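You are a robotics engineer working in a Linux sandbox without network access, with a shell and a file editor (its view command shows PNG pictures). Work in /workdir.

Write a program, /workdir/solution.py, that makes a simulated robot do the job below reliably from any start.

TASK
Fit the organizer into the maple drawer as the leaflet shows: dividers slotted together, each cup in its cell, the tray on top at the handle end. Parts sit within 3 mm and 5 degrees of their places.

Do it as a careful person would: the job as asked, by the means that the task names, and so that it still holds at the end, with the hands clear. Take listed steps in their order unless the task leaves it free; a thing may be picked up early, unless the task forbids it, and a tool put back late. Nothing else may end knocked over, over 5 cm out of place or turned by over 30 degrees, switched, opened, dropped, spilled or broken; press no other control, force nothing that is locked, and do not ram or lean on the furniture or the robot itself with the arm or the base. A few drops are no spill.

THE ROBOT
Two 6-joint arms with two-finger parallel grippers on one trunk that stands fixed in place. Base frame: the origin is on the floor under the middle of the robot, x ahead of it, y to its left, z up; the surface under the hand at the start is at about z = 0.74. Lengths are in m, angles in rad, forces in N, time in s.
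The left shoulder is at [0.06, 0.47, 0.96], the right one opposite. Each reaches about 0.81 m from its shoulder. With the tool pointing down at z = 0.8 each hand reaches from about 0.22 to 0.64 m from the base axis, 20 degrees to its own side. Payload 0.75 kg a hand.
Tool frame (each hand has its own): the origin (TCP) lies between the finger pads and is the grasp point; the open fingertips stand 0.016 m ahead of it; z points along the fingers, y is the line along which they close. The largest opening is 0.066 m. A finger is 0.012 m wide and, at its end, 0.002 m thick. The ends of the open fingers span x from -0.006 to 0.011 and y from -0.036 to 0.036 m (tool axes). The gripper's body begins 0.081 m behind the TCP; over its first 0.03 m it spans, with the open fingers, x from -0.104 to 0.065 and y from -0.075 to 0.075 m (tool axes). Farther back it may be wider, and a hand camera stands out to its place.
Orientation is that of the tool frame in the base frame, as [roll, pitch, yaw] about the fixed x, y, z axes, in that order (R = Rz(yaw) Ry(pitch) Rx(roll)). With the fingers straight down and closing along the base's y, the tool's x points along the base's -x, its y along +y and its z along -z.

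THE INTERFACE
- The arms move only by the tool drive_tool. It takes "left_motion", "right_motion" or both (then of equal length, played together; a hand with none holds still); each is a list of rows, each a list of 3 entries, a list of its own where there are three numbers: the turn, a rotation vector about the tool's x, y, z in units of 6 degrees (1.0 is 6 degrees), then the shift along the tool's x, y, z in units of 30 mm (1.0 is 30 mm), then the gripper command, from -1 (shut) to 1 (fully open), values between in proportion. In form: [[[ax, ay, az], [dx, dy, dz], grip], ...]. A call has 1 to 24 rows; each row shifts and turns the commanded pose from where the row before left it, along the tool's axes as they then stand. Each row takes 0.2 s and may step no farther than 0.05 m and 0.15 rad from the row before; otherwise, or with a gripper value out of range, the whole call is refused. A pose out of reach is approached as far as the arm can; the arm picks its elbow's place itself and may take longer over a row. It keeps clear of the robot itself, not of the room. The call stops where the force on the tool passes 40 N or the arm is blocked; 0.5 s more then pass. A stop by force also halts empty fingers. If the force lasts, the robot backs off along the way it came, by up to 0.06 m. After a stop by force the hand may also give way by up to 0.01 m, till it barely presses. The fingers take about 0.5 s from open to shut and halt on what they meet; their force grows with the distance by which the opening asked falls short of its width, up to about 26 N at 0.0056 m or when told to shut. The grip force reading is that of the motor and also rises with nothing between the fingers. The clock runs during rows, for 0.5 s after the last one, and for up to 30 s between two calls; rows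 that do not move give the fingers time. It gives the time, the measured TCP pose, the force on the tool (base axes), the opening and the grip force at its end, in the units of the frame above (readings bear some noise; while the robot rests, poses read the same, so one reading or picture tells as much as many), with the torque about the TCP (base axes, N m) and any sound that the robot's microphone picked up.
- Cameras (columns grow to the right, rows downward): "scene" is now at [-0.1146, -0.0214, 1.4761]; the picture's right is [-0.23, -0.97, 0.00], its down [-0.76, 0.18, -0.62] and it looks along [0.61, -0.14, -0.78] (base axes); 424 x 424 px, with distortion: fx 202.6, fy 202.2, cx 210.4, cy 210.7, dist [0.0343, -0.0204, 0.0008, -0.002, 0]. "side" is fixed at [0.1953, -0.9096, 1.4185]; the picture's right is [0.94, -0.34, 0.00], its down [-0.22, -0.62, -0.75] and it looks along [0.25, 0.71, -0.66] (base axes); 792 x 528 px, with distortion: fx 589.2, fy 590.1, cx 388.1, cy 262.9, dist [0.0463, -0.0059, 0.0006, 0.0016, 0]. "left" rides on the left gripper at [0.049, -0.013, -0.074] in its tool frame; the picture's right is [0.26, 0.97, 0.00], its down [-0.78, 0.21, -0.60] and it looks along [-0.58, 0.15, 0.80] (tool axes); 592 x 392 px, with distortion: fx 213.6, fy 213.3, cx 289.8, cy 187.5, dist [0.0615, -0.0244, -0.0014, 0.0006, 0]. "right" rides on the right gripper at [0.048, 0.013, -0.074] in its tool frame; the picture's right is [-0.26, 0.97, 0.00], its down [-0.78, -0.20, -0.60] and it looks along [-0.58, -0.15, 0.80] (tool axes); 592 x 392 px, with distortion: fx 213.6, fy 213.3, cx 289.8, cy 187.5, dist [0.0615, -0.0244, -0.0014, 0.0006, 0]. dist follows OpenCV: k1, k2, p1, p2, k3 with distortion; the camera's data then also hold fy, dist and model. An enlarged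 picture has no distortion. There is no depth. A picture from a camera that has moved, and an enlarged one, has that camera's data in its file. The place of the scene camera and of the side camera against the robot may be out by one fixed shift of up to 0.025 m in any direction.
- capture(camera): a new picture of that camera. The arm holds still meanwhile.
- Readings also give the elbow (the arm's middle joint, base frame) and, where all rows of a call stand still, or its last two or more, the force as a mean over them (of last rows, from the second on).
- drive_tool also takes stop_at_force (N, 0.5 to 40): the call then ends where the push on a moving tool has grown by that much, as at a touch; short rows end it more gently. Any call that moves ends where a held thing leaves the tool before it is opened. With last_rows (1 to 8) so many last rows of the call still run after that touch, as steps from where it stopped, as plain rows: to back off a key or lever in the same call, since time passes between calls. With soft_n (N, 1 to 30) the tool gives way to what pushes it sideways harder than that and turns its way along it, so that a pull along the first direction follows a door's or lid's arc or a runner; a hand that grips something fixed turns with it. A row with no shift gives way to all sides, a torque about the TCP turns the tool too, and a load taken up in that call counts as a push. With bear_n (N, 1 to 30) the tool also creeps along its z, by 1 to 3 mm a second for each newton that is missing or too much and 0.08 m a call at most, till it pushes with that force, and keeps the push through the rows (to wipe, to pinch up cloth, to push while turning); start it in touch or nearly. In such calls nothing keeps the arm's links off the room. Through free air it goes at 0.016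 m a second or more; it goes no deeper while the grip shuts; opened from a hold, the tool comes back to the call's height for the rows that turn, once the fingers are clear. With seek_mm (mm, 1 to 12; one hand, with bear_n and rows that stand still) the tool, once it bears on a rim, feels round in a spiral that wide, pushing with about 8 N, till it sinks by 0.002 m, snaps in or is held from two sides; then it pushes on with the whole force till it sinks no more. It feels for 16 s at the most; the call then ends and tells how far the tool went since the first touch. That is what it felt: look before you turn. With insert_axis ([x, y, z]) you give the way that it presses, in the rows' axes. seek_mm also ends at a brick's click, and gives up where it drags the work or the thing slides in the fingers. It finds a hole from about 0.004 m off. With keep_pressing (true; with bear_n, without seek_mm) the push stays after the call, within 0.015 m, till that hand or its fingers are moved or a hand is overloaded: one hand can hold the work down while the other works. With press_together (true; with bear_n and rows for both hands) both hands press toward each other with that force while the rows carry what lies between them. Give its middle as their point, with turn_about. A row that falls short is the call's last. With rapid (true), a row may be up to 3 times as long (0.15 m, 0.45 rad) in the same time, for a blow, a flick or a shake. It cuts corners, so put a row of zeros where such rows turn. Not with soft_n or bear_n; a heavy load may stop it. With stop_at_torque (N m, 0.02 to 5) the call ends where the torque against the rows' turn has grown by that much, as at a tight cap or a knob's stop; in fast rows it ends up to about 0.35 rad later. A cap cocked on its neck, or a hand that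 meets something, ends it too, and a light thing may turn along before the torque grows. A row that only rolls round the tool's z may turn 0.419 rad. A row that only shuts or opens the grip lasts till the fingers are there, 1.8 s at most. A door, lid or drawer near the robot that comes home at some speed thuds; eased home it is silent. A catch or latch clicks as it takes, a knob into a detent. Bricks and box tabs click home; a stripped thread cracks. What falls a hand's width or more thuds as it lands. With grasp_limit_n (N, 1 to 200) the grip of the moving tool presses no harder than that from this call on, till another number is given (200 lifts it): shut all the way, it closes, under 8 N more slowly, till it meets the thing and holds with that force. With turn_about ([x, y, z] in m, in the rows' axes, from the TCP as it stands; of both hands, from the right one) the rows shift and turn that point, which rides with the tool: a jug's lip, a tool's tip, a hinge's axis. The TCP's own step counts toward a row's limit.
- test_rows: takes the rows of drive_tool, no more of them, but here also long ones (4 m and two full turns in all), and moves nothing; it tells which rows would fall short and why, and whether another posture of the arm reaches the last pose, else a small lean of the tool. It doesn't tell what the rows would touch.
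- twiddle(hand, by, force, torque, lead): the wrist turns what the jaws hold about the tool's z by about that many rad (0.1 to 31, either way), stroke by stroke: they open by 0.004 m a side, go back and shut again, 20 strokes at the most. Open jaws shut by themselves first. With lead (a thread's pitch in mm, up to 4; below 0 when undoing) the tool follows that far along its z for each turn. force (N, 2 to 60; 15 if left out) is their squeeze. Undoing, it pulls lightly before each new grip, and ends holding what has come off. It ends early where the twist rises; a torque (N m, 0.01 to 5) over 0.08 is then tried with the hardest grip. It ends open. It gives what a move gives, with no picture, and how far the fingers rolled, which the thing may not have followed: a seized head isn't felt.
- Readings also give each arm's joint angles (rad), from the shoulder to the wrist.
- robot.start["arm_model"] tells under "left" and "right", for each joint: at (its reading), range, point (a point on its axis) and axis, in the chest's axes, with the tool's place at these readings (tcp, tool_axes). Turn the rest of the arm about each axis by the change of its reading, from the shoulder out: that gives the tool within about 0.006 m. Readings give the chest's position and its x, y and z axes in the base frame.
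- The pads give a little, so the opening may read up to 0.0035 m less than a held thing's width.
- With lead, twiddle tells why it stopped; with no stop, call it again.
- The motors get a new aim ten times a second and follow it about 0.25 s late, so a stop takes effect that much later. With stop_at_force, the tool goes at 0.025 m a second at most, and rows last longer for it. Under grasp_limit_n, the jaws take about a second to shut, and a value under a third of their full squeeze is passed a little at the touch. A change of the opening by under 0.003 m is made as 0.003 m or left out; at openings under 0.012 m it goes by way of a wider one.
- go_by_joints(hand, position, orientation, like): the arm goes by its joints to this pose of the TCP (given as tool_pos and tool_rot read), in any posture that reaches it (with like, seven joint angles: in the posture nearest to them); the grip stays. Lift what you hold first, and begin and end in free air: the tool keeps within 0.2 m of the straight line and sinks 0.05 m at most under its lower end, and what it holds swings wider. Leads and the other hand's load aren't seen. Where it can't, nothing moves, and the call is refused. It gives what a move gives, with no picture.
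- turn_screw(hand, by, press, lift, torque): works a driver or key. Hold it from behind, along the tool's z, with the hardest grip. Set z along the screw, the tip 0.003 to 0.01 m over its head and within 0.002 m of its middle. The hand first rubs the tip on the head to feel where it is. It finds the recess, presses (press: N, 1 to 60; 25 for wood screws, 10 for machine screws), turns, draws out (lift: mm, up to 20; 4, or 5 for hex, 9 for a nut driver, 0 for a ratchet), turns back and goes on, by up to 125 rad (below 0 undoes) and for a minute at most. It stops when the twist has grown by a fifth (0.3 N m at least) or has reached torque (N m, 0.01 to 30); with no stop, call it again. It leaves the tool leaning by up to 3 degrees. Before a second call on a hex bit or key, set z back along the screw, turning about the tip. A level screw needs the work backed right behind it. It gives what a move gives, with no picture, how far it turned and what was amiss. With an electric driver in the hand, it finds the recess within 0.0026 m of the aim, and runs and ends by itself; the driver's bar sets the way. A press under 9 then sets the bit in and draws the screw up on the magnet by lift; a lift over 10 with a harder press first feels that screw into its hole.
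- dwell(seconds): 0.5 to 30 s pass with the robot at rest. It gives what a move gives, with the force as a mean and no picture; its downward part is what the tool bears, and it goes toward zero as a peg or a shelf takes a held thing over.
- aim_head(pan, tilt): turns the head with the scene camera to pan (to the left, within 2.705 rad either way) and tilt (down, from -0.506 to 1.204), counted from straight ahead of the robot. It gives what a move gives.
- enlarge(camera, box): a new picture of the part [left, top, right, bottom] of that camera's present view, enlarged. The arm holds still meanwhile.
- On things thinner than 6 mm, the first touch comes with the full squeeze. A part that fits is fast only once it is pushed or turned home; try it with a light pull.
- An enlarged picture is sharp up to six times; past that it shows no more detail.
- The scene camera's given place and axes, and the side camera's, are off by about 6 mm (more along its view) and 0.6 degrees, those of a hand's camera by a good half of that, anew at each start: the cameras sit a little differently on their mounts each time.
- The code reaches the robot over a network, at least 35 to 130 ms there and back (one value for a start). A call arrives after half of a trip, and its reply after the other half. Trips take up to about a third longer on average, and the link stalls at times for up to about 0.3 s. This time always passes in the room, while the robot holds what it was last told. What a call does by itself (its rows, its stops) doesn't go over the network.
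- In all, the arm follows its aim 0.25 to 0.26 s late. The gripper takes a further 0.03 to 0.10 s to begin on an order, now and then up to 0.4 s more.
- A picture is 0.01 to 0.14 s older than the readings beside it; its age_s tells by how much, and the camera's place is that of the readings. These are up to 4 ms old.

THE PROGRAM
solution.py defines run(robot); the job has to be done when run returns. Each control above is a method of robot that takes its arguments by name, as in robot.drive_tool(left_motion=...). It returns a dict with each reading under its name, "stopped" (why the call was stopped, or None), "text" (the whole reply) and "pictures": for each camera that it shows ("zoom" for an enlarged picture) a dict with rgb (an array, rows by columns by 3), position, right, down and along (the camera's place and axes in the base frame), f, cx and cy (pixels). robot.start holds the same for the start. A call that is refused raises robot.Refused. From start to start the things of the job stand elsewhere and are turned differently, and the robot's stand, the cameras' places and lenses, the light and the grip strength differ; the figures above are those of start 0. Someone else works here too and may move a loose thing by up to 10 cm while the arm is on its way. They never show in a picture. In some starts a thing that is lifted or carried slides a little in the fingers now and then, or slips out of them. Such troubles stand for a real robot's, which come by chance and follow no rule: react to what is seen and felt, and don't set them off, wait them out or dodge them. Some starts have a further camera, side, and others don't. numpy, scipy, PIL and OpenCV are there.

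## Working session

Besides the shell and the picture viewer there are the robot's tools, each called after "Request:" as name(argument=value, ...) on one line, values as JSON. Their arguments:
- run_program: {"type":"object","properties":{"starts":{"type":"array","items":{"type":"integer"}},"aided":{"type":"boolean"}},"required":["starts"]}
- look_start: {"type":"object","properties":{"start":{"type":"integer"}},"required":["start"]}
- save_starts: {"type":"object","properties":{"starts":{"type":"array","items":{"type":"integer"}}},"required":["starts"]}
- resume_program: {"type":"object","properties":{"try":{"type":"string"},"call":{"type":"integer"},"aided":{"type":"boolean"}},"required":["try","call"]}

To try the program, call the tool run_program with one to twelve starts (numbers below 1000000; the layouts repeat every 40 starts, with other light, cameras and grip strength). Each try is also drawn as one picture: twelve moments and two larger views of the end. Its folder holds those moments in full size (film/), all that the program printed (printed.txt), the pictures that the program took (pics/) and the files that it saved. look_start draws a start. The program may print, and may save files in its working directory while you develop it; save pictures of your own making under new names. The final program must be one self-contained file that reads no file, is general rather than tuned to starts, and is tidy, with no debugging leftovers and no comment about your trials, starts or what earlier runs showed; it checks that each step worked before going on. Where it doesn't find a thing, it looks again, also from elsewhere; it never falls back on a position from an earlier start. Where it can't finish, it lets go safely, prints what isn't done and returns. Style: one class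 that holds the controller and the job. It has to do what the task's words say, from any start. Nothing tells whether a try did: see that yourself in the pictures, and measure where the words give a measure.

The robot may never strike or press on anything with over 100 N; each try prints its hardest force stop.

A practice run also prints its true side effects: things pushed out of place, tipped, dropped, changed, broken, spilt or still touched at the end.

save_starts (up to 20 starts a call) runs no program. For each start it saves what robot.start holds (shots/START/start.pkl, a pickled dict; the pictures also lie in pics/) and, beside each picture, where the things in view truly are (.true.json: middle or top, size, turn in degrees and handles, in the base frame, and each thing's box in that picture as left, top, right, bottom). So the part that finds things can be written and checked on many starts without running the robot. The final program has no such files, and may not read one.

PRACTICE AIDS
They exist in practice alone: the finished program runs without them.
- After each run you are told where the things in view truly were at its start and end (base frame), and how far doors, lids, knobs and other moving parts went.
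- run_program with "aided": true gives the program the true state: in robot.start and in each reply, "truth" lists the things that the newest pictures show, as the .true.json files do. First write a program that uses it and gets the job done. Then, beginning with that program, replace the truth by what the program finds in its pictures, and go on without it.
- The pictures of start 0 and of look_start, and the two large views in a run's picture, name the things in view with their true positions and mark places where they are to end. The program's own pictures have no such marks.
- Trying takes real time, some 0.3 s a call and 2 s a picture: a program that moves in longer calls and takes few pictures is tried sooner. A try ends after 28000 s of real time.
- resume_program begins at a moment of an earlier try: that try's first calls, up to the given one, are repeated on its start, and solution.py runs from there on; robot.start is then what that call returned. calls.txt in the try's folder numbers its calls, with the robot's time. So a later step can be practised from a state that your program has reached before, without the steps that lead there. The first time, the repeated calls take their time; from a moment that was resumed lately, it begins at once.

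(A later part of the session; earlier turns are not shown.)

```bash
cd /workdir; cat src/d_robot.py
```

```text
# ---------------------------------------------------------------- the robot at work

# A joint stops short of its aim, and droops, by about this much (rad); the second row is per metre of reach.
FRICTION = np.array([[5.0, 2.0, 7.5, 2.3, 2.0, 6.5], [0, 27.0, 0, 0, 0, 0]]) * 1e-3
DROOP = np.array([[0, 0, 6.0, 0, 0, 0], [0, 50.0, 0, 0, 0, 0]]) * 1e-3
JOINT_ERROR = np.array([0.03, 0.025, 0.035, 0.06, 0.05, 0.04])
PLAY = spread(0.4, 0.17)
EMPTY = 1.2 * MM
BACK_OFF = frame((0, 0, -0.06))
CARRY = 0.125  # heights over the table
LINER_TOP = 0.048
HAND_OVER_COST, RELAY_COST = 3.0, 5.0
DRAG = frame((-0.033, 0, 0))
TRIES = 8
WATCH_FROM = {"left": (0.34, 0.32, 1.10), "right": (0.34, -0.46, 1.10)}
TABLE_MIDDLE = (0.5, -0.08, TABLE_Z)


class Fitter:
    """Estimates where everything is, drives the arms, and does the job.

    A step that doesn't work out raises RuntimeError; `work` then tries again from what it sees."""

    def __init__(self, robot):
        self.robot = robot
        start = robot.start
        self.lens = start["pictures"]
        self.kind = {"drawer": "drawer", "rack": "rack", **{name: kind for name, (kind, _) in PLAN.items()}}
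        self.grasps = {kind: make_grasps(kind) for kind in SHAPES if kind != "rack"}
        self.chain = {hand: make_chain(start["arm_model"][hand], np.array(start["chest position"])) for hand in HANDS}
        self.angles, self.width, self.grip, self.aim, self.trim, self.doubt = {}, {}, {}, {}, {}, {}
        self.opening = dict.fromkeys(HANDS, FULL_OPENING)
        self.note(start)
        nodes = ["scene camera", *self.kind] + [hand + part for hand in HANDS for part in ("", " joints", " camera")]
        self.slot = {name: slice(6 * k, 6 * k + 6) for k, name in enumerate(nodes)}
        self.covariance = np.zeros((6 * len(nodes),) * 2)
        self.parent, self.local, self.slack, self.mount = {}, {}, {}, {}
        for hand in HANDS:
            self.slack[hand], self.trim[hand], self.doubt[hand] = np.zeros(6), np.zeros((2, 6)), np.eye(18) * 0.003 ** 2
            self.reckon_aim(hand)
            self.mount[hand] = inv(forward(self.chain[hand], self.angles[hand])) @ camera_pose(self.lens[hand])
            self.set(hand, hand + " joints", self.pose(hand + " joints"), PLAY)
            self.set(hand + " camera", hand, self.pose(hand) @ self.mount[hand], spread(2.5, 0.25))
            self.covariance[self.slot[hand + " joints"], self.slot[hand + " joints"]] = np.diag(JOINT_ERROR ** 2)
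        self.lost = {"drawer", "rack", "white cup", "blue cup", "tray"}
        for name in self.lost:
            self.set(name, None, frame(TABLE_MIDDLE), np.zeros(6))
        for name, slot in zip(PLAN, (21, 63, -63, -21)):
            self.set(name, "rack", self.pose("rack") @ flat(0, slot * MM, 6 * MM), spread([2, 0.4, 0.2], [1.2, 0.1, 0.3]))
        self.keep_out = [block((-1, 2), (-2, 2), (0, TABLE_Z - 2 * MM)), block((-1, 0.185), (-2, 2), (0, 0.84))]
        self.eyes, self.focus, self.attempt, self.dragged = ["scene"], TABLE_MIDDLE, 0, False

    # ------------------------------------------------------------ the estimate: a tree of poses

    def pose(self, name):
        if name is None:
            return np.eye(4)
        if name.endswith(" joints"):
            hand = name.split()[0]
            return forward(self.chain[hand], self.angles[hand] + self.slack[hand])
        return self.pose(self.parent[name]) @ self.local[name]

    def influence(self, name):
        """How the errors of the state move a node, as twists about the base frame's origin."""
        if name is None:
            return np.zeros((6, len(self.covariance)))
        result = self.influence(self.parent.get(name))
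        if name.endswith(" joints"):
            hand = name.split()[0]
            result[:, self.slot[name]] = screws(self.chain[hand], self.angles[hand] + self.slack[hand])
        else:
            result[:, self.slot[name]] = adjoint(self.pose(name))
        return result

    def set(self, name, parent, pose, deviations, about=None):
        """Starts a node afresh at a pose, riding on a parent."""
        self.parent[name], self.local[name] = parent, inv(self.pose(parent)) @ pose
        self.covariance[self.slot[name]] = self.covariance[:, self.slot[name]] = 0
        self.loosen(name, deviations, about)

    def loosen(self, name, deviations, about=None):
        """Allows that a node has moved, along and about the axes of the given pose or its own."""
        root = np.diag(deviations) if about is None else adjoint(inv(self.pose(name)) @ about) * deviations
        self.covariance[self.slot[name], self.slot[name]] += root @ root.T

    def correct(self, change):
        for name, slot in self.slot.items():
            if name in self.local:
                self.local[name] = self.local[name] @ nudge(np.eye(4), change[slot])
            elif name.endswith(" joints"):
                self.slack[name.split()[0]] += change[slot]

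    def estimate(self):
        return deepcopy({key: vars(self)[key] for key in ("parent", "local", "slack", "covariance")})

    def restore(self, estimate):
        vars(self).update(deepcopy(estimate))

    def forget(self, name):
        self.set(name, None, self.pose(name), np.zeros(6))
        self.lost.add(name)

    def known(self, *but):
        return [name for name in self.kind if name not in but and not {name, self.parent[name]} & self.lost]

    def riders(self, parent):
        return [name for name in PLAN if self.parent[name] == parent]

    def bodies(self, names):
        return [(SHAPES[self.kind[name]], self.pose(name)) for name in names]

    def corners(self, *names):
        return np.vstack([apply(pose, shape.corners) for shape, pose in self.bodies(names)])

    # ------------------------------------------------------------ looking

    def whole_view(self, camera):
        lens = self.lens[camera]
        return Record(pose=self.pose(camera + " camera"), f=lens["f"], centre=np.array([lens["cx"], lens["cy"]]),
                      size=np.array(lens["rgb"].shape[1::-1]))

    def shoot(self, camera, box=None):
        """A picture, or an enlarged part of one."""
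        if box is None:
            picture = self.robot.capture(camera=camera)["pictures"][camera]
        else:
            picture = self.robot.enlarge(camera=camera, box=np.round(box).astype(int).tolist())["pictures"]["zoom"]
        if camera in HANDS:
            self.angles[camera] = inverse(self.chain[camera], camera_pose(picture) @ inv(self.mount[camera]))
        return picture

    def close_ups(self, points):
        """Pictures enlarged to the given points, from every camera that faces them."""
        pictures = {}
        for camera in self.eyes:
            whole = self.whole_view(camera)
            pixels = project(whole, points)[0].clip(0, whole.size)
            if np.ptp(pixels, axis=0).min() > 4:
                half = np.clip(((np.ptp(pixels, axis=0) + 12) / whole.size).max(), 1 / 6, 1) * whole.size / 2
                middle = np.clip((pixels.min(0) + pixels.max(0)) / 2, half, whole.size - half)
                pictures[camera] = self.shoot(camera, np.r_[middle - half, middle + half])
        return pictures

    def panorama(self):
        """The whole work area, enlarged."""
        whole = self.whole_view("scene")
        middles = project(whole, [(0.5, y, TABLE_Z + 0.02) for y in (0.3, -0.08, -0.45)])[0].round().clip(64, whole.size - 64)
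        return stitch([self.shoot("scene", np.r_[middle - 64, middle + 64]) for middle in middles])

    def view(self, camera, picture):
        """The picture, seen from where the camera truly is, with the robot's own parts struck out."""
        view = make_view(picture)
        view.pose = self.pose(camera + " camera")
        ball = 0.045 * np.vstack([np.eye(3), -np.eye(3)])
        for hand in HANDS:
            pieces = [apply(self.pose(hand), piece) for piece in gripper(hand, self.width[hand])]
            if hand == camera:
                pieces = pieces[:2 * len(FINGER)]
            else:
                pieces += [(limb[:, None] + ball).reshape(-1, 3) for limb in np.split(limbs(self.chain[hand], self.angles[hand]), 2)]
            for piece in pieces:
                pixels, depth = project(view, piece)
                if (depth > 0.008).any():
                    hull = cv2.convexHull(pixels[depth > 0.008].clip(-9000, 9000).astype(np.int32))
                    cv2.fillConvexPoly(view.free, hull, 0)
                    cv2.polylines(view.free, [hull], True, 0, 1 + int(2 * MM * view.f / max(depth.max(), 0.1)))
        return view

    def measure(self, views, names, reach):
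        """Corrects the estimate by the views of some cameras, and gives the match."""
        for last in (False, False, True):
            for camera, view in views.items():
                view.pose = self.pose(camera + " camera")
            slope = np.vstack([adjoint(frame(-self.pose(name)[:3, 3])) @ (self.influence(name) - self.influence(camera + " camera"))
                               for camera in views for name in names])
            values, vectors = np.linalg.eigh(slope @ self.covariance @ slope.T)
            gain = self.covariance @ slope.T @ vectors[:, values > 1e-10] / np.sqrt(values[values > 1e-10])
            root = (slope @ gain).reshape(len(views), len(names), 6, -1)
            found = fit(list(views.values()), self.bodies([*names, *self.known(*names)]), root, reach)
            if found is None:
                return Record(merit=0, share=np.zeros(root.shape[:2]), count=np.zeros(root.shape[:2]))
            self.correct(gain @ found.state)
            if last or np.abs(root @ found.state / spread(12, 1.5)).max() < 1:
                self.covariance -= gain @ (np.eye(gain.shape[1]) - np.linalg.inv(found.information)) @ gain.T
                self.covariance = (self.covariance + self.covariance.T) / 2
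                return found
            reach = 3

    def weigh(self, pictures, names, guesses, reach=40):
        """Tries guesses about the first of these things on pictures, and keeps the first that no later one clearly beats.

        Gives for each thing the share of its edges that the pictures show."""
        views = {camera: self.view(camera, picture) for camera, picture in pictures.items()}
        start, best = self.estimate(), None
        for jostled in (False, True):
            for guess in guesses:
                self.restore(start)
                guess()
                if jostled:
                    self.loosen("drawer", spread([6, 6, 0], [0, 0, 1.5]))
                    for hand in HANDS:
                        self.loosen(hand, spread(2, 0.7))
                found = self.measure(views, names, reach)
                if best is None or found.merit > best.merit + 0.01 * abs(best.merit) + 5:
                    best, best.estimate = found, self.estimate()
            if "drawer" in self.lost or not ((best.share < SURE) & (best.count > 50) & (np.array(names) == "drawer")).any():
                break
        self.restore(best.estimate)
        if self.kind[names[0]] in DIVIDERS:
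            self.orient(names[0], views)
        weights = np.minimum(best.count, 50)
        return dict(zip(names, (best.share * weights).sum(0) / (weights.sum(0) + 2)))

    def orient(self, name, views):
        """A divider's outline is the same either way round and either way up; only its slots tell which it is."""
        poses, votes = self.pose(name) @ HALF_TURNS, np.array([4.0, 0, 0, 0])
        for camera, view in views.items():
            view.pose = self.pose(camera + " camera")
            votes += [slots_shown(view, (SHAPES[self.kind[name]], pose), self.bodies(self.known(name))) for pose in poses]
        if votes.argmax():
            self.set(name, self.parent[name], poses[votes.argmax()], spread(3, 2))
            if name not in self.lost:
                raise RuntimeError(f"the {name} is the other way round")

    def look(self, names, guesses):
        return self.weigh(self.close_ups(self.corners(*names)), names, guesses)

    # ------------------------------------------------------------ moving

    def note(self, reply):
        for hand in HANDS:
            turn = Rotation.from_euler("xyz", reply[hand + "_tool_rot"]).as_matrix()
            self.angles[hand] = inverse(self.chain[hand], frame(reply[hand + "_tool_pos"], turn))
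            self.width[hand] = reply[hand + "_grip_width"]

    def joints(self, hand, poses):
        """The joint readings at which the tool is truly at these poses."""
        return inverse(self.chain[hand], poses @ inv(self.local[hand])) - self.slack[hand]

    def command(self, hand, postures, ways):
        """The poses to command so that joints which come these ways (-1 to 1) stop in these postures."""
        points = limbs(self.chain[hand], postures)
        reach = np.linalg.norm(points[..., -1, :2] - points[..., 0, :2], axis=-1, keepdims=True)
        droop, friction = (table[0] + reach * table[1] + trim for table, trim in zip((DROOP, FRICTION), self.trim[hand]))
        return forward(self.chain[hand], postures - droop + ways * np.maximum(friction, 0))

    def reckon_aim(self, hand):
        """Takes the commanded pose, which no reading gives, to be about where the arm rests."""
        self.aim[hand] = self.command(hand, self.angles[hand], 0)
        root = adjoint(frame(self.aim[hand][:3, 3])) * spread(6, 1)
        self.doubt[hand][:6] = self.doubt[hand][:, :6] = 0
        self.doubt[hand][:6, :6] = root @ root.T

    def learn(self, hand, goal, way, travel):
        """Corrects the reckoned aim, the droop and the friction by how far from its goal the arm has stopped."""
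        doubt = self.doubt[hand]
        doubt += np.diag(np.repeat([0, 0.003, 0.0012], 6) ** 2) * (0.05 + min(travel / 0.5, 1))
        slope = np.c_[np.linalg.pinv(screws(self.chain[hand], goal)), np.eye(6), -np.diag(way)]
        noise = np.diag((0.0025 + 0.02 * (1 - np.abs(way))) ** 2)
        gain = doubt @ slope.T @ np.linalg.inv(slope @ doubt @ slope.T + noise)
        change = (gain @ (self.angles[hand] - goal)).reshape(3, 6)
        doubt -= gain @ slope @ doubt
        self.aim[hand] = nudge(np.eye(4), change[0]) @ self.aim[hand]
        self.trim[hand] += change[1:]

    def drive(self, hand, aims):
        """Plays commanded poses as rows."""
        rows, before = [], self.angles[hand]
        for aim in aims:
            step = offset(np.eye(4), inv(self.aim[hand]) @ aim)
            count = int(max(np.linalg.norm(step[:3]) / 0.045, np.linalg.norm(step[3:]) / 0.14)) + 1
            for k in range(count):
                shift = rot(-step[3:] * k / count) @ step[:3] / count
                rows.append([(step[3:] / count / (6 * DEG)).tolist(), (shift / 0.03).tolist(), 2 * self.opening[hand] / FULL_OPENING - 1])
            self.aim[hand] = aim
        for first in range(0, len(rows), 24):
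            reply = self.robot.drive_tool(**{hand + "_motion": rows[first:first + 24]})
            self.note(reply)
            trouble = reply["stopped"] or ("out of reach" in reply["text"] and "the arm fell short")
            if trouble:
                self.reckon_aim(hand)
                break
        # The part of the arm's error that the joint offsets don't explain changes as the arm moves.
        kept, slot = np.exp(-0.03 - np.abs(self.angles[hand] - before).max() / 0.3), self.slot[hand]
        self.local[hand] = nudge(np.eye(4), kept * offset(np.eye(4), self.local[hand]))
        self.covariance[slot] *= kept
        self.covariance[:, slot] *= kept
        self.loosen(hand, PLAY * np.sqrt(1 - kept ** 2))
        for name in PLAN:
            if self.parent[name] in HANDS and self.width[self.parent[name]] < self.grip[self.parent[name]].width / 3:
                self.forget(name)
                trouble = "it slipped out of the fingers"
        if trouble:
            raise RuntimeError(trouble)

    def follow(self, hand, postures, free=True):
        """Leads the joints through postures, one to a row; learns from the result if nothing is touched."""
        steps = np.diff(np.vstack([self.angles[hand], postures]), axis=0)
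        travel = np.abs(steps).max(1, keepdims=True) + 1e-9
        ways = np.clip(steps / travel * travel.sum() / 1.2e-3, -1, 1)
        aims = self.command(hand, postures, ways)
        self.drive(hand, [*aims, aims[-1], aims[-1]])
        if free:
            moved = np.abs(steps[-3:].sum(0)) > 1.2e-3
            self.learn(hand, postures[-1], ways[-1] * moved, travel.sum())
        else:
            self.loosen("drawer", spread([1.2, 1.2, 0], [0, 0, 0.3]))

    def move(self, hand, goal, speed=0.07, free=True):
        """Takes the tool straight to a pose."""
        start = self.pose(hand)
        twist = offset(start, goal)
        count = int(max(np.linalg.norm(twist[:3]), 0.2 * np.linalg.norm(twist[3:])) / speed / 0.2) + 2
        self.follow(hand, self.joints(hand, np.array([nudge(start, twist * share) for share in eased(count)])), free)

    def steer(self, hand, goal, points, tolerance, tries=5):
        """Moves till points that ride with the tool are within a tolerance (mm, level and upright) of where the goal has them."""
        points = apply(inv(self.pose(hand)), points)
        for _ in range(tries):
            miss = (apply(goal, points) - apply(self.pose(hand), points)) / MM
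            if np.linalg.norm(miss / np.repeat(tolerance, (2, 1)), axis=1).max() < 1:
                break
            self.move(hand, goal)

    def jaws(self, hand, opening):
        if opening != self.opening[hand]:
            self.opening[hand] = opening
            self.drive(hand, [self.aim[hand]] * 2)

    def obstacles(self, *but):
        return self.keep_out + self.bodies(self.known(*but))

    def cloud(self, hand):
        """Points on the gripper and on what it holds, in the tool's frame."""
        parts = [apply(self.local[name], SHAPES[self.kind[name]].points[::8]) for name in self.riders(hand)]
        return np.vstack([gripper_points(hand, self.width[hand])[0], *parts])

    def clearance(self, hand, postures):
        """The least distance of the arm from everything else in each posture, up to 3 cm."""
        other = PARTNER[hand]
        points = apply(forward(self.chain[hand], postures + self.slack[hand]), self.cloud(hand))
        gap = distance(points, self.obstacles(*self.riders(hand))).min(-1)
        for theirs, room in ((apply(self.pose(other), self.cloud(other)), 0.0), (limbs(self.chain[other], self.angles[other]), 0.06)):
            tree = cKDTree(theirs)
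            for mine, own in ((points, 0.0), (limbs(self.chain[hand], postures), 0.06)):
                gap = np.minimum(gap, tree.query(mine, distance_upper_bound=0.03 + room + own)[0].min(-1) - room - own)
        return gap

    def travel(self, hand, goal):
        """Goes to a posture by a way that keeps clear of everything."""
        start, chain, shares = self.angles[hand], self.chain[hand], np.linspace(0, 1, 25)
        ends = self.clearance(hand, np.array([start, goal]))
        need = np.minimum(0.025, np.interp(shares, [0, 0.15, 0.85, 1], [ends[0] - MM, 0.025, 0.025, ends[1] - MM]))
        random = np.random.default_rng(0)
        routes = [np.linspace(start, goal, 4)]
        # Detours go upward or toward the robot, either all along the way or before and after it.
        for size, way, lead in product(np.linspace(0.04, 0.33, 30), ((-0.3, 0, 1), (-1, 0, 0.3)), (1 / 3, 0)):
            twist = size * (np.r_[way, 0, 0, 0] + random.normal(size=6) * spread(300, 50))
            pulls = [inverse(chain, nudge(forward(chain, start + share * (goal - start)), twist)) for share in (lead, 1 - lead)]
            routes.append(np.array([start, *pulls, goal]))
        best = -np.inf, None
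        for route in routes:
            path = curve(route, shares)
            if np.isfinite(strain(chain, path[3:-3])).all():
                best = max(best, ((self.clearance(hand, path) - need).min(), route), key=lambda entry: entry[0])
                if best[0] >= 0:
                    break
        if best[0] < -0.018:
            raise RuntimeError("no free way for the arm")
        length = np.abs(np.diff(curve(best[1], shares), axis=0) * [1.3, 1.3, 1.3, 1, 1, 0.7]).max(1).sum()
        self.follow(hand, curve(best[1], eased(int(length / (0.085 if self.riders(hand) else 0.11)) + 3)))

    def retire(self, hand):
        """Takes a hand away from the work, to where its camera watches the point of interest."""
        rolls = np.linspace(-1.5, 1.5, 7)
        poses = np.array([pointing(WATCH_FROM[hand], self.focus, roll) for roll in rolls]) @ frame(axes=rot([0, 0.22, 0]))
        postures = inverse(self.chain[hand], poses)
        posture = postures[np.argmin(strain(self.chain[hand], postures) + 0.1 * rolls ** 2)]
        if np.abs(self.angles[hand] - posture).max() > 0.12:
            if self.riders(hand):
                self.lift(hand)
            elif self.pose(hand)[2, 3] < TABLE_Z + CARRY or self.clearance(hand, self.angles[hand][None])[0] < 0.02:
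                self.move(hand, self.pose(hand) @ BACK_OFF)
            self.travel(hand, posture)
        if not self.riders(hand):
            self.jaws(hand, FULL_OPENING)

    def attend(self, point, hands=HANDS):
        self.focus = point
        for hand in hands:
            self.retire(hand)

    def lift(self, hand):
        """Raises what a hand holds clear of everything on the table, or as far as the arm reaches."""
        for rise in np.arange(TABLE_Z + CARRY - self.corners(*self.riders(hand))[:, 2].min(), 0.01, -0.01):
            goal = lifted(self.pose(hand), rise)
            if self.joints(hand, goal)[2] > BENT - 0.1:
                self.move(hand, goal)
                break
```

```bash
cd /workdir; head -c 29000 src/e_job.py
```

```text
    # ------------------------------------------------------------ finding the things

    def sightings(self, name, view):
        """Bunches of poses at which a lost thing may be, the likeliest first, each with whether it has fallen."""
        kind, last = self.kind[name], self.pose(name)
        group = [(shape, inv(last) @ pose) for shape, pose in self.bodies([name, *self.riders(name)])]
        handled = name in PLAN and not np.allclose(last, frame(TABLE_MIDDLE))
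        if handled:
            below = flat(*last[:2, 3], TABLE_Z + 3 * MM, np.arctan2(last[1, 0], last[0, 0]))
            yield [self.nearest_place(name) if np.linalg.norm(self.miss(name)[:2]) < 0.05 else below], False
        for fallen in (False, True) if handled or name in PLAN and self.attempt else (False,):
            above = overhead(view, self.bodies(self.known(*STANDS) if fallen else self.known()), SHAPES[kind].material[0])
            area, found = STANDS.get(kind, WORK_AREA), []
            if handled:
                area = (last[:2, 3:] + np.array([-0.085, 0.085]) * (self.attempt + 1)).clip(area[:, :1], area[:, 1:])
            for attitude in attitudes(kind, fallen):
                turns = np.arange(0, 360 / (1 if fallen else SYMMETRY[kind]), 10 if "cup" in name else 3) * DEG
                placed = [(shape, attitude @ pose) for shape, pose in group]
                found += [(score, pose @ attitude) for score, pose in scan(above, placed, area, turns)]
            for poses in spots(found):
                yield poses, fallen

    def locate(self, name, view):
        """Searches a view for a lost thing, and takes the likeliest places under a closer look with every camera."""
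        names, shape, best = [name, *self.riders(name)], SHAPES[self.kind[name]], (FOUND, None)
        for poses, fallen in self.sightings(name, view):
            self.attend(poses[0][:3, 3])
            before, guesses, points = self.estimate(), [], []
            for pose, rise in product(poses, (0.0, 0.05) if fallen else (0.0,)):
                ray = view.pose[:3, 3] - pose[:3, 3]
                pose = frame(ray * rise / ray[2]) @ pose
                middle = apply(pose, shape.corners).mean(0)
                doubt = spread([5, 5, 25 if fallen else 5], 12 if fallen else 6), pointing(middle, middle - ray)
                guesses.append(partial(self.set, name, None, pose, *([spread([25, 25, 0.3], [0.05, 0.05, 3])] if name in STANDS else doubt)))
                points.append(apply(pose @ inv(self.pose(name)), self.corners(*names)))
            share = self.weigh(self.close_ups(np.vstack(points)), names, guesses, 40 if fallen else 14)[name]
            if self.corners(name)[:, 2].min() > TABLE_Z - 6 * MM:
                if share > (FOUND if name in STANDS else SURE):
                    self.lost.remove(name)
                    return
                best = max(best, (share, self.pose(name)), key=lambda entry: entry[0])
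            self.restore(before)
        if best[1] is not None:
            self.set(name, None, best[1], spread(3, 3))
            self.lost.remove(name)

    def survey(self, *wanted):
        """Looks for the lost things; for the wanted ones also with the hands' cameras."""
        for camera in self.eyes:
            if self.lost & set(wanted):
                self.attend(np.mean([self.pose(name)[:3, 3] for name in self.lost & set(wanted)], 0))
                view = self.view(camera, self.panorama() if camera == "scene" else self.shoot(camera))
                for name in self.kind:
                    if name in self.lost and (name in wanted or camera == "scene" and len(self.eyes) > 1):
                        self.locate(name, view)
        if self.lost & set(wanted):
            raise RuntimeError("no sight of the " + " or the ".join(self.lost & set(wanted)))

    def calibrate(self, hand):
        """Looks at the drawer from several postures, which shows the errors of the joints and of the camera."""
        side, centre = 1 if hand == "left" else -1, self.pose("drawer")[:3, 3]
        stay = partial(self.loosen, "drawer", np.zeros(6))
        self.attend(centre)
        shares = [self.weigh({hand: self.shoot(hand)}, ["drawer"], [stay])["drawer"]]
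        for x, y, z, roll in ((0.34, 0.28, 1.04, 1.7), (0.50, 0.22, 1.04, 0.0), (0.45, 0.04, 1.0, 0.9), (0.32, 0.05, 1.0, -2.0)):
            posture = self.joints(hand, pointing((x, side * y - 0.06, z), centre))
            posture[5] = -side * roll
            if np.isfinite(strain(self.chain[hand], posture)):
                self.travel(hand, posture)
                shares.append(self.weigh({hand: self.shoot(hand)}, ["drawer"], [stay])["drawer"])
        self.retire(hand)
        if sorted(shares)[1] < FOUND:
            self.forget("drawer")
            raise RuntimeError("the hand's camera doesn't see the drawer where it should")
        self.eyes.append(hand)

    def prepare(self):
        """Finds the drawer, and sets the cameras right by it."""
        if self.eyes == ["scene"]:
            self.robot.aim_head(pan=-0.12 + 0.2 * np.sin(2 * self.attempt), tilt=0.85)
            self.set("scene camera", None, camera_pose(self.shoot("scene")), spread(15, 0.5))
        self.survey("drawer")
        if self.eyes == ["scene"]:
            behind = self.corners("drawer")
            self.keep_out[2:] = [block((behind[:, 0].max() + 0.07, 2), behind[:, 1].mean() + np.array([-0.3, 0.3]), (0, 1.02))]
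        for hand in HANDS:
            if hand not in self.eyes:
                self.calibrate(hand)

    # ------------------------------------------------------------ planning

    def rate(self, name, hand, pose, grasps, spare=0.0, height=CARRY):
        """What each grasp would cost this hand with the part at this pose, and on the way straight up to a height."""
        tools = pose @ grasps.pose
        stops = np.array([tools, tools @ BACK_OFF, lifted(tools, TABLE_Z + height - pose[2, 3])])
        cost = strain(self.chain[hand], self.joints(hand, stops)).mean(0)
        for opening in set(grasps.opening):
            chosen = np.isfinite(cost) & (grasps.opening == opening)
            points, room = gripper_points(hand, opening)
            gap = (distance(apply(tools[chosen], points), self.obstacles(name), 0.014) - room).min(1) + spare
            cost[chosen] += np.where(gap > 0, (np.maximum(6 * MM - gap, 0) / (4 * MM)) ** 2, np.inf)
        return cost

    def puts(self, name, hand, grasps, spare=0.0):
        """For each grasp, the cost of the best way to put the part in, and the pose at which it is let go."""
        kind, place = PLAN[name]
        places, costs = [], []
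        # Where the hand can't go all the way, the part is let slide down the rest.
        for short, extra in ((0, 0), (0.022, 8))[:1 if kind == "tray" else 2]:
            if np.min(costs, initial=np.inf) > extra - 4:
                places += alike(kind, lifted(place, short))
                costs += [self.rate(name, hand, self.pose("drawer") @ pose, grasps, spare) + extra for pose in places[len(costs):]]
        return np.min(costs, 0) + grasps.cost, np.array(places)[np.argmin(costs, 0)]

    def meeting(self, name, holds):
        """The easiest pose in the air at which both hands can hold the part ({hand: tool in the part's frame})."""
        left, right = (apply(holds[hand] @ inv(self.chain[hand].tool), self.chain[hand].points[4]) for hand in HANDS)
        across = Rotation.align_vectors([[0, 1, 0]], [left - right])[0].as_matrix()
        turns = Rotation.from_euler("yxz", list(product(range(0, 360, 15), (-20, 0, 20), (-40, -20, 0, 20, 40))), degrees=True)
        poses = np.array([frame(-turn @ (left + right) / 2, turn) for turn in turns.as_matrix() @ across])
        places = np.array([frame(place) for place in product((0.3, 0.38), (-0.08, 0, 0.08), (1.05, 1.12, 1.19))])
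        poses = (places[:, None] @ poses).reshape(-1, 4, 4)
        corners = apply(poses, SHAPES[self.kind[name]].corners)
        poses = poses[(corners[..., 2].min(1) > TABLE_Z + CARRY + 0.03) & (np.abs(corners[..., 0] - 0.4).max(1) < 0.18)]
        cost = 5 * (poses[:, 2, 3] - TABLE_Z - CARRY)
        for hand, hold in holds.items():
            cost += strain(self.chain[hand], self.joints(hand, np.array([poses @ hold, poses @ hold @ BACK_OFF]))).mean(0)
            cost += 1 + (poses @ hold)[:, 2, 2]
        return (cost.min(), poses[cost.argmin()]) if len(cost) else (np.inf, None)

    def exchange(self, name, giver, firsts, first_costs, second_costs, best):
        """The cheapest hand-over from one of the giver's grasps to one of the other hand's, if it beats the best plan so far."""
        hand, seconds = PARTNER[giver], self.grasps[self.kind[name]]
        if first_costs.min() + second_costs.min() + HAND_OVER_COST >= best.cost:
            return best
        mine = cheapest(first_costs, 400, best.cost - HAND_OVER_COST - second_costs.min())
        theirs = cheapest(second_costs, 60 if len(mine) > 1 and "cup" not in name else 400, best.cost - HAND_OVER_COST - first_costs.min())
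        costs = crowding(hand, pick(seconds, theirs), pick(firsts, mine)) + second_costs[theirs, None] + first_costs[mine]
        pairs = [(row[j] + HAND_OVER_COST, mine[j], k) for k, row in zip(theirs, costs) for j in cheapest(row, 3)]
        for cost, j, k in sorted(pairs)[:12]:
            if cost < best.cost:
                more, pose = self.meeting(name, {giver: firsts.pose[j], hand: seconds.pose[k]})
                if cost + 0.5 * more < best.cost:
                    best = Record(cost=cost + 0.5 * more, hand=giver, grasp=pick(firsts, j), second=pick(seconds, k), meeting=pose)
        return best

    def plan(self, name):
        """Chooses the hand and grasp that take a part to its place, with hand-overs on the way if that is better."""
        grasps, holder = self.grasps[self.kind[name]], self.parent[name]
        if holder in HANDS:
            starts = {holder: (self.holding(holder), np.zeros(1))}
        else:
            # Each new attempt favours other grasps.
            whim = np.random.default_rng(self.attempt).exponential(2 * self.attempt, len(grasps.cost))
            for height in (CARRY, 0.04):
                starts = {hand: (grasps, self.rate(name, hand, self.pose(name), grasps, height=height) + whim) for hand in HANDS}
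                if any(np.isfinite(picks.min()) for _, picks in starts.values()):
                    break
        best, puts = Record(cost=np.inf), cache(lambda hand: self.puts(name, hand, grasps))

        def onward(hand, hand_overs):
            """The cost from each grasp of this hand to the end, with so many hand-overs still to come."""
            if not hand_overs:
                return puts(hand)[0]
            later = onward(PARTNER[hand], hand_overs - 1)
            few = cheapest(later, 12)
            costs = crowding(PARTNER[hand], pick(grasps, few), grasps) + later[few, None]
            return costs.min(0, initial=np.inf) + grasps.cost + 3 * HAND_OVER_COST

        for hand, (own, picks) in starts.items():
            costs, places = self.puts(name, hand, own, 2 * MM) if hand == holder else puts(hand)
            k = np.argmin(picks + costs)
            if picks[k] + costs[k] < best.cost:
                best = Record(cost=picks[k] + costs[k], hand=hand, grasp=pick(own, k), place=places[k], meeting=None)
            k = np.argmin(picks + own.cost)
            if holder is None and "cup" in name and picks[k] + own.cost[k] + costs.min() + RELAY_COST < best.cost:
                best = Record(cost=picks[k] + own.cost[k] + costs.min() + RELAY_COST, hand=hand, grasp=pick(own, k), relay=True)
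        for more, (giver, (own, picks)) in product(range(3), starts.items()):
            picks = picks + 0.5 * own.cost + 2 * (giver == holder)
            if picks.min() + HAND_OVER_COST * (1 + 3 * more) < best.cost:
                best = self.exchange(name, giver, own, picks, onward(PARTNER[giver], more), best)
        if not np.isfinite(best.cost):
            if holder in HANDS:
                self.set_down(name)
            elif distance(self.corners(name), self.keep_out[2:], 0.05).min() < 0.05:
                # The part stands by the room that is kept for the leaflet, which must then be farther back.
                self.keep_out[2][0].low[0, 0] += 0.04
            if self.parent[name] is None:
                self.forget(name)
            raise RuntimeError("no way to carry it")
        return best

    # ------------------------------------------------------------ handling

    def holding(self, hand):
        """The grasp that a hand has, as it truly turned out."""
        hold = inv(self.local[self.riders(hand)[0]])
        return Record(pose=hold[None], opening=np.array([self.grip[hand].opening]), cost=np.zeros(1))

    def slip(self, name, doubt, slide=0.0, swing=0.0):
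        """Supposes that a part has slid along its length and swung between the fingers, give or take `doubt` (mm)."""
        pads = self.pose(self.parent[name]) @ frame(FINGERTIP / 2)
        pose = pads @ frame(axes=rot([0, swing, 0])) @ inv(pads) @ self.pose(name) @ frame(np.eye(3)[int(name == "tray")] * slide)
        self.local[name] = inv(self.pose(self.parent[name])) @ pose
        self.loosen(name, spread([doubt, 0.15, doubt], [0.3, 1.2 * doubt, 0.2]), pads)

    def confirm(self, name):
        """Makes sure that a part is still where it is taken to be, or else follows it. Gives how far it has moved."""
        parent, before = self.parent[name], self.pose(name)
        if parent in HANDS:
            self.watch(name)
        else:
            names = [parent, *self.riders(parent)] if parent else [name]
            moves = spread([15, 15, 4], [3, 3, 7]) if names[0] in PLAN else spread([15, 15, 0], [0, 0, 7])
            axes = frame(self.pose(names[0])[:3, 3])
            shares = self.look(names, [partial(self.loosen, names[0], share * moves, axes) for share in (0.02, 1)])
            self.require(shares, {name: FAINT, names[0]: CONFIRMED})
        return offset(before, self.pose(name))

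    def require(self, shares, least):
        """Gives up a thing of which the pictures show too little."""
        for name in sorted(least, key=least.get, reverse=True):
            if shares[name] < least[name]:
                self.forget(name)
                raise RuntimeError(f"the {name} isn't where it was")

    def grasp(self, name, hand, grasp):
        """Closes a hand on a part, wherever that is."""
        self.jaws(hand, grasp.opening)
        self.travel(hand, self.joints(hand, self.pose(name) @ grasp.pose @ BACK_OFF))
        for back, tolerance in ((0.03, (2, 4)), (0.0, (1.3, 2.5)), (0.0, (2, 4))):
            if np.linalg.norm(self.confirm(name) / spread(12, 10)) > 1:
                raise RuntimeError("it has moved")
            self.steer(hand, self.pose(name) @ grasp.pose @ frame((0, 0, -back)), apply(self.pose(hand), FINGERTIP[None]), tolerance, 3)
        self.jaws(hand, 0.0)
        if self.width[hand] < EMPTY or abs(self.width[hand] - grasp.width) > 4 * MM:
            self.jaws(hand, grasp.opening)
            if self.parent[name] is None:
                self.forget(name)
            raise RuntimeError("the fingers didn't close on it")
        # The fingers bring the part to their middle and square it up.
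        seen = offset(np.eye(4), inv(self.pose(hand)) @ self.pose(name) @ grasp.pose) * [1, 0, 1, 0, 1, 0]
        pose = self.pose(hand) @ nudge(np.eye(4), seen) @ inv(grasp.pose)
        self.set(name, hand, pose, spread([1, 0.5, 1], [1.8, 1.5, 1]), self.pose(hand) @ frame(FINGERTIP))
        self.grip[hand] = grasp

    def hand_over(self, name, plan):
        giver = plan.hand
        self.travel(giver, self.joints(giver, plan.meeting @ inv(self.local[name])))
        self.watch(name)
        self.grasp(name, PARTNER[giver], plan.second)
        self.jaws(giver, self.grip[giver].opening)
        self.retire(giver)

    def watch(self, name, *others):
        """Measures how a part lies in the hand."""
        names = [name, *others]
        pictures = self.close_ups(self.corners(*names))
        shares = self.weigh(pictures, names, [partial(self.slip, name, doubt) for doubt in (1.5, 10)])
        if min(shares.values()) < CONFIRMED:
            before = self.estimate()
            guesses = [partial(self.slip, name, 8, slide, swing) for slide in (0, -0.03, 0.03) for swing in (0, -0.4, 0.4, -0.8, 0.8)]
            wide = self.weigh(pictures, names, guesses)
            if min(wide.values()) > FOUND:
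                return
            self.restore(before)
        self.require(shares, dict.fromkeys(others, CONFIRMED))
        if shares[name] < FAINT:
            raise RuntimeError("it isn't seen in the hand")

    def foot(self, name):
        """The height in the drawer of the highest corner of a part's underside."""
        return apply(inv(self.pose("drawer")), self.corners(name)[::2])[:, 2].max()

    def tool(self, name, place, height, twist=np.zeros(6)):
        """The tool's pose that has a held part over its place at this height, nudged by a twist in the drawer's axes."""
        return self.pose("drawer") @ nudge(lifted(place, height - place[2, 3]), twist) @ inv(self.local[name])

    def guided(self, name, place, height, aside=0.0):
        """As `tool`, but a part that reaches from wall to wall is left where the walls keep it along its length."""
        length = place[:3, int(name == "tray")] * ("cup" not in name)
        along = np.clip((inv(self.pose("drawer")) @ self.pose(name) - place)[:3, 3] @ length, -2.5 * MM, 2.5 * MM)
        return self.tool(name, place, height, np.r_[along * length + aside * place[:3, 1], 0, 0, 0])

    def enter(self, name, place, height):
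        """Takes a part that just fits between two walls past their tops: one end first, and that against its wall."""
        hand, ends = self.parent[name], SHAPES[self.kind[name]].corners.max()
        lead = np.array([-1.0, 0, 0] if self.kind[name] == "long" else [0, 1.0, 0])
        pitch = np.cross(UP, lead) * 0.008 / ends
        self.steer(hand, self.tool(name, place, 0.088, np.r_[-0.005 * lead, pitch]), self.corners(name), (2, 3), 3)
        self.move(hand, self.tool(name, place, 0.069, np.r_[-0.005 * lead, pitch]))
        for level, shift, tilt in ((0.069, 0.003, 1), (height, 0.003, 0), (height, 0, 0)):
            self.move(hand, self.tool(name, place, level, np.r_[shift * lead, tilt * pitch]), 0.04, free=False)

    def feel(self, name, place, top, bottom):
        """Lowers a part while swaying it sideways, so that it finds the gap that it has missed."""
        hand, shares = self.parent[name], np.linspace(0, 1, 37)[1:]
        heights = np.interp(shares, [0, 0.1, 0.9, 1], [top, LINER_TOP + 2 * MM, LINER_TOP - 7 * MM, bottom])
        sways = np.interp(shares, [0, 0.2, 0.8, 1], [2, 3, 3, 1]) * MM * np.sin(8 * np.pi * shares)
        self.follow(hand, self.joints(hand, np.array([self.guided(name, place, *row) for row in zip(heights, sways)])), free=False)

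    def put(self, name, place):
        """Lowers a held part into its place. Where it catches on the walls or the liner, it is raised and aimed anew."""
        hand, cup = self.parent[name], "cup" in name
        heights = np.maximum((CARRY, LINER_TOP + 0.009, LINER_TOP - 0.012), place[2, 3])[:2 if name == "tray" else 3]
        self.attend(apply(self.pose("drawer"), place[:3, 3] + 0.06 * UP), [PARTNER[hand]])
        self.travel(hand, self.joints(hand, self.tool(name, place, CARRY)))
        self.watch(name, "drawer")
        stage, misses = 0, 0
        while stage < len(heights) - 1:
            if np.isinf(self.rate(name, hand, self.pose("drawer") @ place, self.holding(hand), 3 * MM)[0]):
                raise RuntimeError("it has turned too far in the fingers")
            if not stage and not cup:
                self.enter(name, place, heights[1])
            else:
                self.steer(hand, self.guided(name, place, heights[stage]), self.corners(name), (1.2 if cup else 0.9, 3), 6)
                if stage and misses:
                    self.feel(name, place, *heights[1:])
                else:
                    self.move(hand, self.guided(name, place, heights[stage + 1]), 0.04, free=not stage)
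            self.watch(name, "drawer")
            if self.foot(name) < heights[stage + 1] + 0.009:
                stage += 1
                continue
            misses += 1
            if misses > 3:
                raise RuntimeError("it keeps catching")
            self.move(hand, self.tool(name, place, heights[stage]), free=False)
            self.watch(name, "drawer")
        with suppress(RuntimeError):
            (self.slide_down if self.kind[name] in DIVIDERS else self.centre)(name, place)
        if self.parent[name] == hand:
            self.let_go(name, "drawer")

    def slide_down(self, name, place):
        """Lowers a divider in its slots, step by step; where it binds, it goes no further."""
        for height in place[2, 3] + np.array([20, 10, 0]) * MM:
            if height < self.foot(name) - 2 * MM:
                self.move(self.parent[name], self.guided(name, place, height), 0.03, free=False)
                self.watch(name, "drawer")
                if self.foot(name) > height + 5 * MM:
                    break

    def centre(self, name, place):
        """Brings a cup or the tray just over the middle of its place."""
        hand = self.parent[name]
        for height in place[2, 3] + np.array([8, 1.5, 0.8]) * MM:
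            if self.foot(name) > height + 4 * MM:
                self.move(hand, self.guided(name, place, height), 0.03, free=False)
            self.watch(name, "drawer")
            if self.foot(name) > height + 8 * MM:
                break
            self.steer(hand, self.guided(name, place, height), self.corners(name), (0.9, 2), 8)

    def let_go(self, name, parent):
        hand = self.parent[name]
        self.set(name, parent, self.pose(name), spread(1.5, 1.5))
        self.jaws(hand, self.grip[hand].opening)
        self.retire(hand)

    def press(self, name):
        """Presses a divider that sticks in its slots down at its higher end."""
        pose = self.pose(name)
        touches = make_touches(self.kind[name], np.sign(pose[2, 0]))
        costs = {hand: self.rate(name, hand, pose, touches) + touches.cost for hand in HANDS}
        hand = min(HANDS, key=lambda hand: costs[hand].min())
        if not np.isfinite(costs[hand].min()):
            raise RuntimeError("no way to press it down")
        goal, depth = pose @ touches.pose[costs[hand].argmin()], self.foot(name) - PLAN[name][1][2, 3]
        self.jaws(hand, 0.0)
        self.travel(hand, self.joints(hand, lifted(goal, 0.05)))
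        self.steer(hand, lifted(goal, 0.008), apply(self.pose(hand), FINGERTIP[None]), (1, 3))
        with suppress(RuntimeError):
            self.move(hand, lifted(goal, -depth - 0.012), 0.02, free=False)
        self.move(hand, lifted(goal, 0.03))
        self.retire(hand)

    def drag(self):
        """Draws the drawer a little nearer by the wall that faces the robot, if there is room for that."""
        self.attend(self.pose("drawer")[:3, 3])
        self.confirm("drawer")
        pose, grasps = self.pose("drawer"), self.grasps["drawer"]
        inside = "drawer", *self.riders("drawer")
        room = distance(apply(DRAG @ pose, SHAPES["drawer"].points[::8]) + 0.004 * UP, self.obstacles(*inside)).min()
        x, y, _ = ((pose @ grasps.pose)[:, :3, 3] - self.corners("drawer").mean(0)).T
        costs = {hand: self.rate("drawer", hand, pose, grasps) + (y / 0.03) ** 2 + 20 * x + grasps.cost for hand in HANDS}
        hand = min(HANDS, key=lambda hand: costs[hand].min())
        if room > 5 * MM and np.isfinite(costs[hand].min()):
            self.grasp("drawer", hand, pick(grasps, costs[hand].argmin()))
            with suppress(RuntimeError):
                self.move(hand, DRAG @ self.pose(hand), 0.03, free=False)
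            self.dragged = True
            self.forget("drawer")
            self.jaws(hand, self.grip[hand].opening)
            self.move(hand, self.pose(hand) @ BACK_OFF)
            self.survey("drawer")

    def set_down(self, name):
        """Stands a held part on the nearest free spot of the table."""
        hand, shape = self.parent[name], SHAPES[self.kind[name]]
        self.lift(hand)
        places = [flat(x, y, TABLE_Z + 3 * MM, yaw * np.pi / 4) for x in (0.38, 0.46, 0.54) for y in np.arange(-0.6, 0.5, 0.05) for yaw in range(8)]
        for place in sorted(places, key=lambda place: np.linalg.norm(offset(self.pose(name), place) / spread(100, 60))):
            free = distance(apply(place, shape.points[::8]) + 0.03 * UP, self.obstacles(name)).min() > 0.02
            if free and self.rate(name, hand, place, self.holding(hand))[0] < 6:
                self.travel(hand, self.joints(hand, lifted(place, CARRY) @ inv(self.local[name])))
                self.move(hand, place @ inv(self.local[name]), 0.05, free=False)
                self.let_go(name, None)
                return

    # ------------------------------------------------------------ the job

    def nearest_place(self, name):
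        """Of the poses in which a part looks right, the one that it is nearest to."""
        places = self.pose("drawer") @ alike(*PLAN[name])
        return min(places, key=lambda place: np.linalg.norm(offset(place, self.pose(name))[3:]))

    def miss(self, name):
        return offset(self.nearest_place(name), self.pose(name))

    def over_place(self, name):
        """Whether a part is in the drawer and true to its place, height apart. A divider's slots see to the last millimetres."""
        miss = self.miss(name)
        return (self.parent[name] == "drawer" and abs(miss[5]) < 4 * DEG
                and np.linalg.norm(miss[:2]) < (7 if self.kind[name] in DIVIDERS else 2.4) * MM)

    def seated(self, name):
        return self.over_place(name) and self.miss(name)[2] < 2 * MM and self.foot(name) < PLAN[name][1][2, 3] + 5 * MM

    def stuck(self, name):
        """Whether a divider is in its slots, but not down."""
        return self.kind[name] in DIVIDERS and self.over_place(name) and self.foot(name) < LINER_TOP - 3 * MM

    def inspect(self, *names):
        """Measures with every camera how parts sit in the drawer."""
        self.attend(self.corners(*names).mean(0))
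        pictures = self.close_ups(self.corners("drawer"))
        for name in names:
            place = self.nearest_place(name)
            play, stuck = spread([2.5, 2.5, 0.6], [0.3, 0.3, 2.5]), spread([4, 4, 12], 5)
            if self.kind[name] in DIVIDERS:
                play, stuck = spread([0.4, 0.4, 1.5], [1, 0.5, 0.15]), spread([1, 0.5, 12], [1.5, 4, 0.2])
            guesses = [partial(self.set, name, "drawer", place, play), partial(self.loosen, name, play),
                       partial(self.set, name, "drawer", lifted(place, 0.015), stuck)]
            self.require(self.weigh(pictures, [name, "drawer"], guesses), {"drawer": CONFIRMED, name: CONFIRMED})
            if self.kind[name] in DIVIDERS and self.seated(name):
                self.set(name, "drawer", place, play / 2)

    def take(self, name):
        """Picks a part up. Where it or its place is at the end of the reach, that is first brought nearer."""
        grasps = self.grasps[self.kind[name]]
        if not self.dragged and all(self.puts(name, hand, grasps)[0].min() > 4 for hand in HANDS):
            self.drag()
        self.attend(self.pose(name)[:3, 3])
        self.confirm(name)
        plan = self.plan(name)
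        self.grasp(name, plan.hand, plan.grasp)
        if hasattr(plan, "relay"):
            self.set_down(name)

    def install(self, name):
        """Takes a part from wherever it is to its place."""
        self.survey("drawer", name, self.parent[name])
        if self.parent[name] is None and np.linalg.norm(self.miss(name)[:2]) < 0.01:
            self.set(name, "drawer", self.pose(name), spread(1, 1))
        elif self.stuck(name) and self.attempt % 3:
            self.press(name)
        else:
            for _ in range(2):
                if self.parent[name] not in HANDS:
                    self.take(name)
            for _ in range(4 * (self.parent[name] in HANDS)):
                self.lift(self.parent[name])
                plan = self.plan(name)
                if plan.meeting is None:
                    self.put(name, plan.place)
                    break
                self.hand_over(name, plan)
        if self.parent[name] == "drawer":
            self.inspect(name)

    def unlocked(self):
        """The parts that can still move; a cross divider that is down locks the long ones under it."""
        return [name for name in PLAN if self.kind[name] != "long" or not self.seated("first cross divider")]

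    def undone(self):
        return [name for name in self.unlocked() if not self.seated(name)]

    def work(self):
        tries, checked = Cou
```

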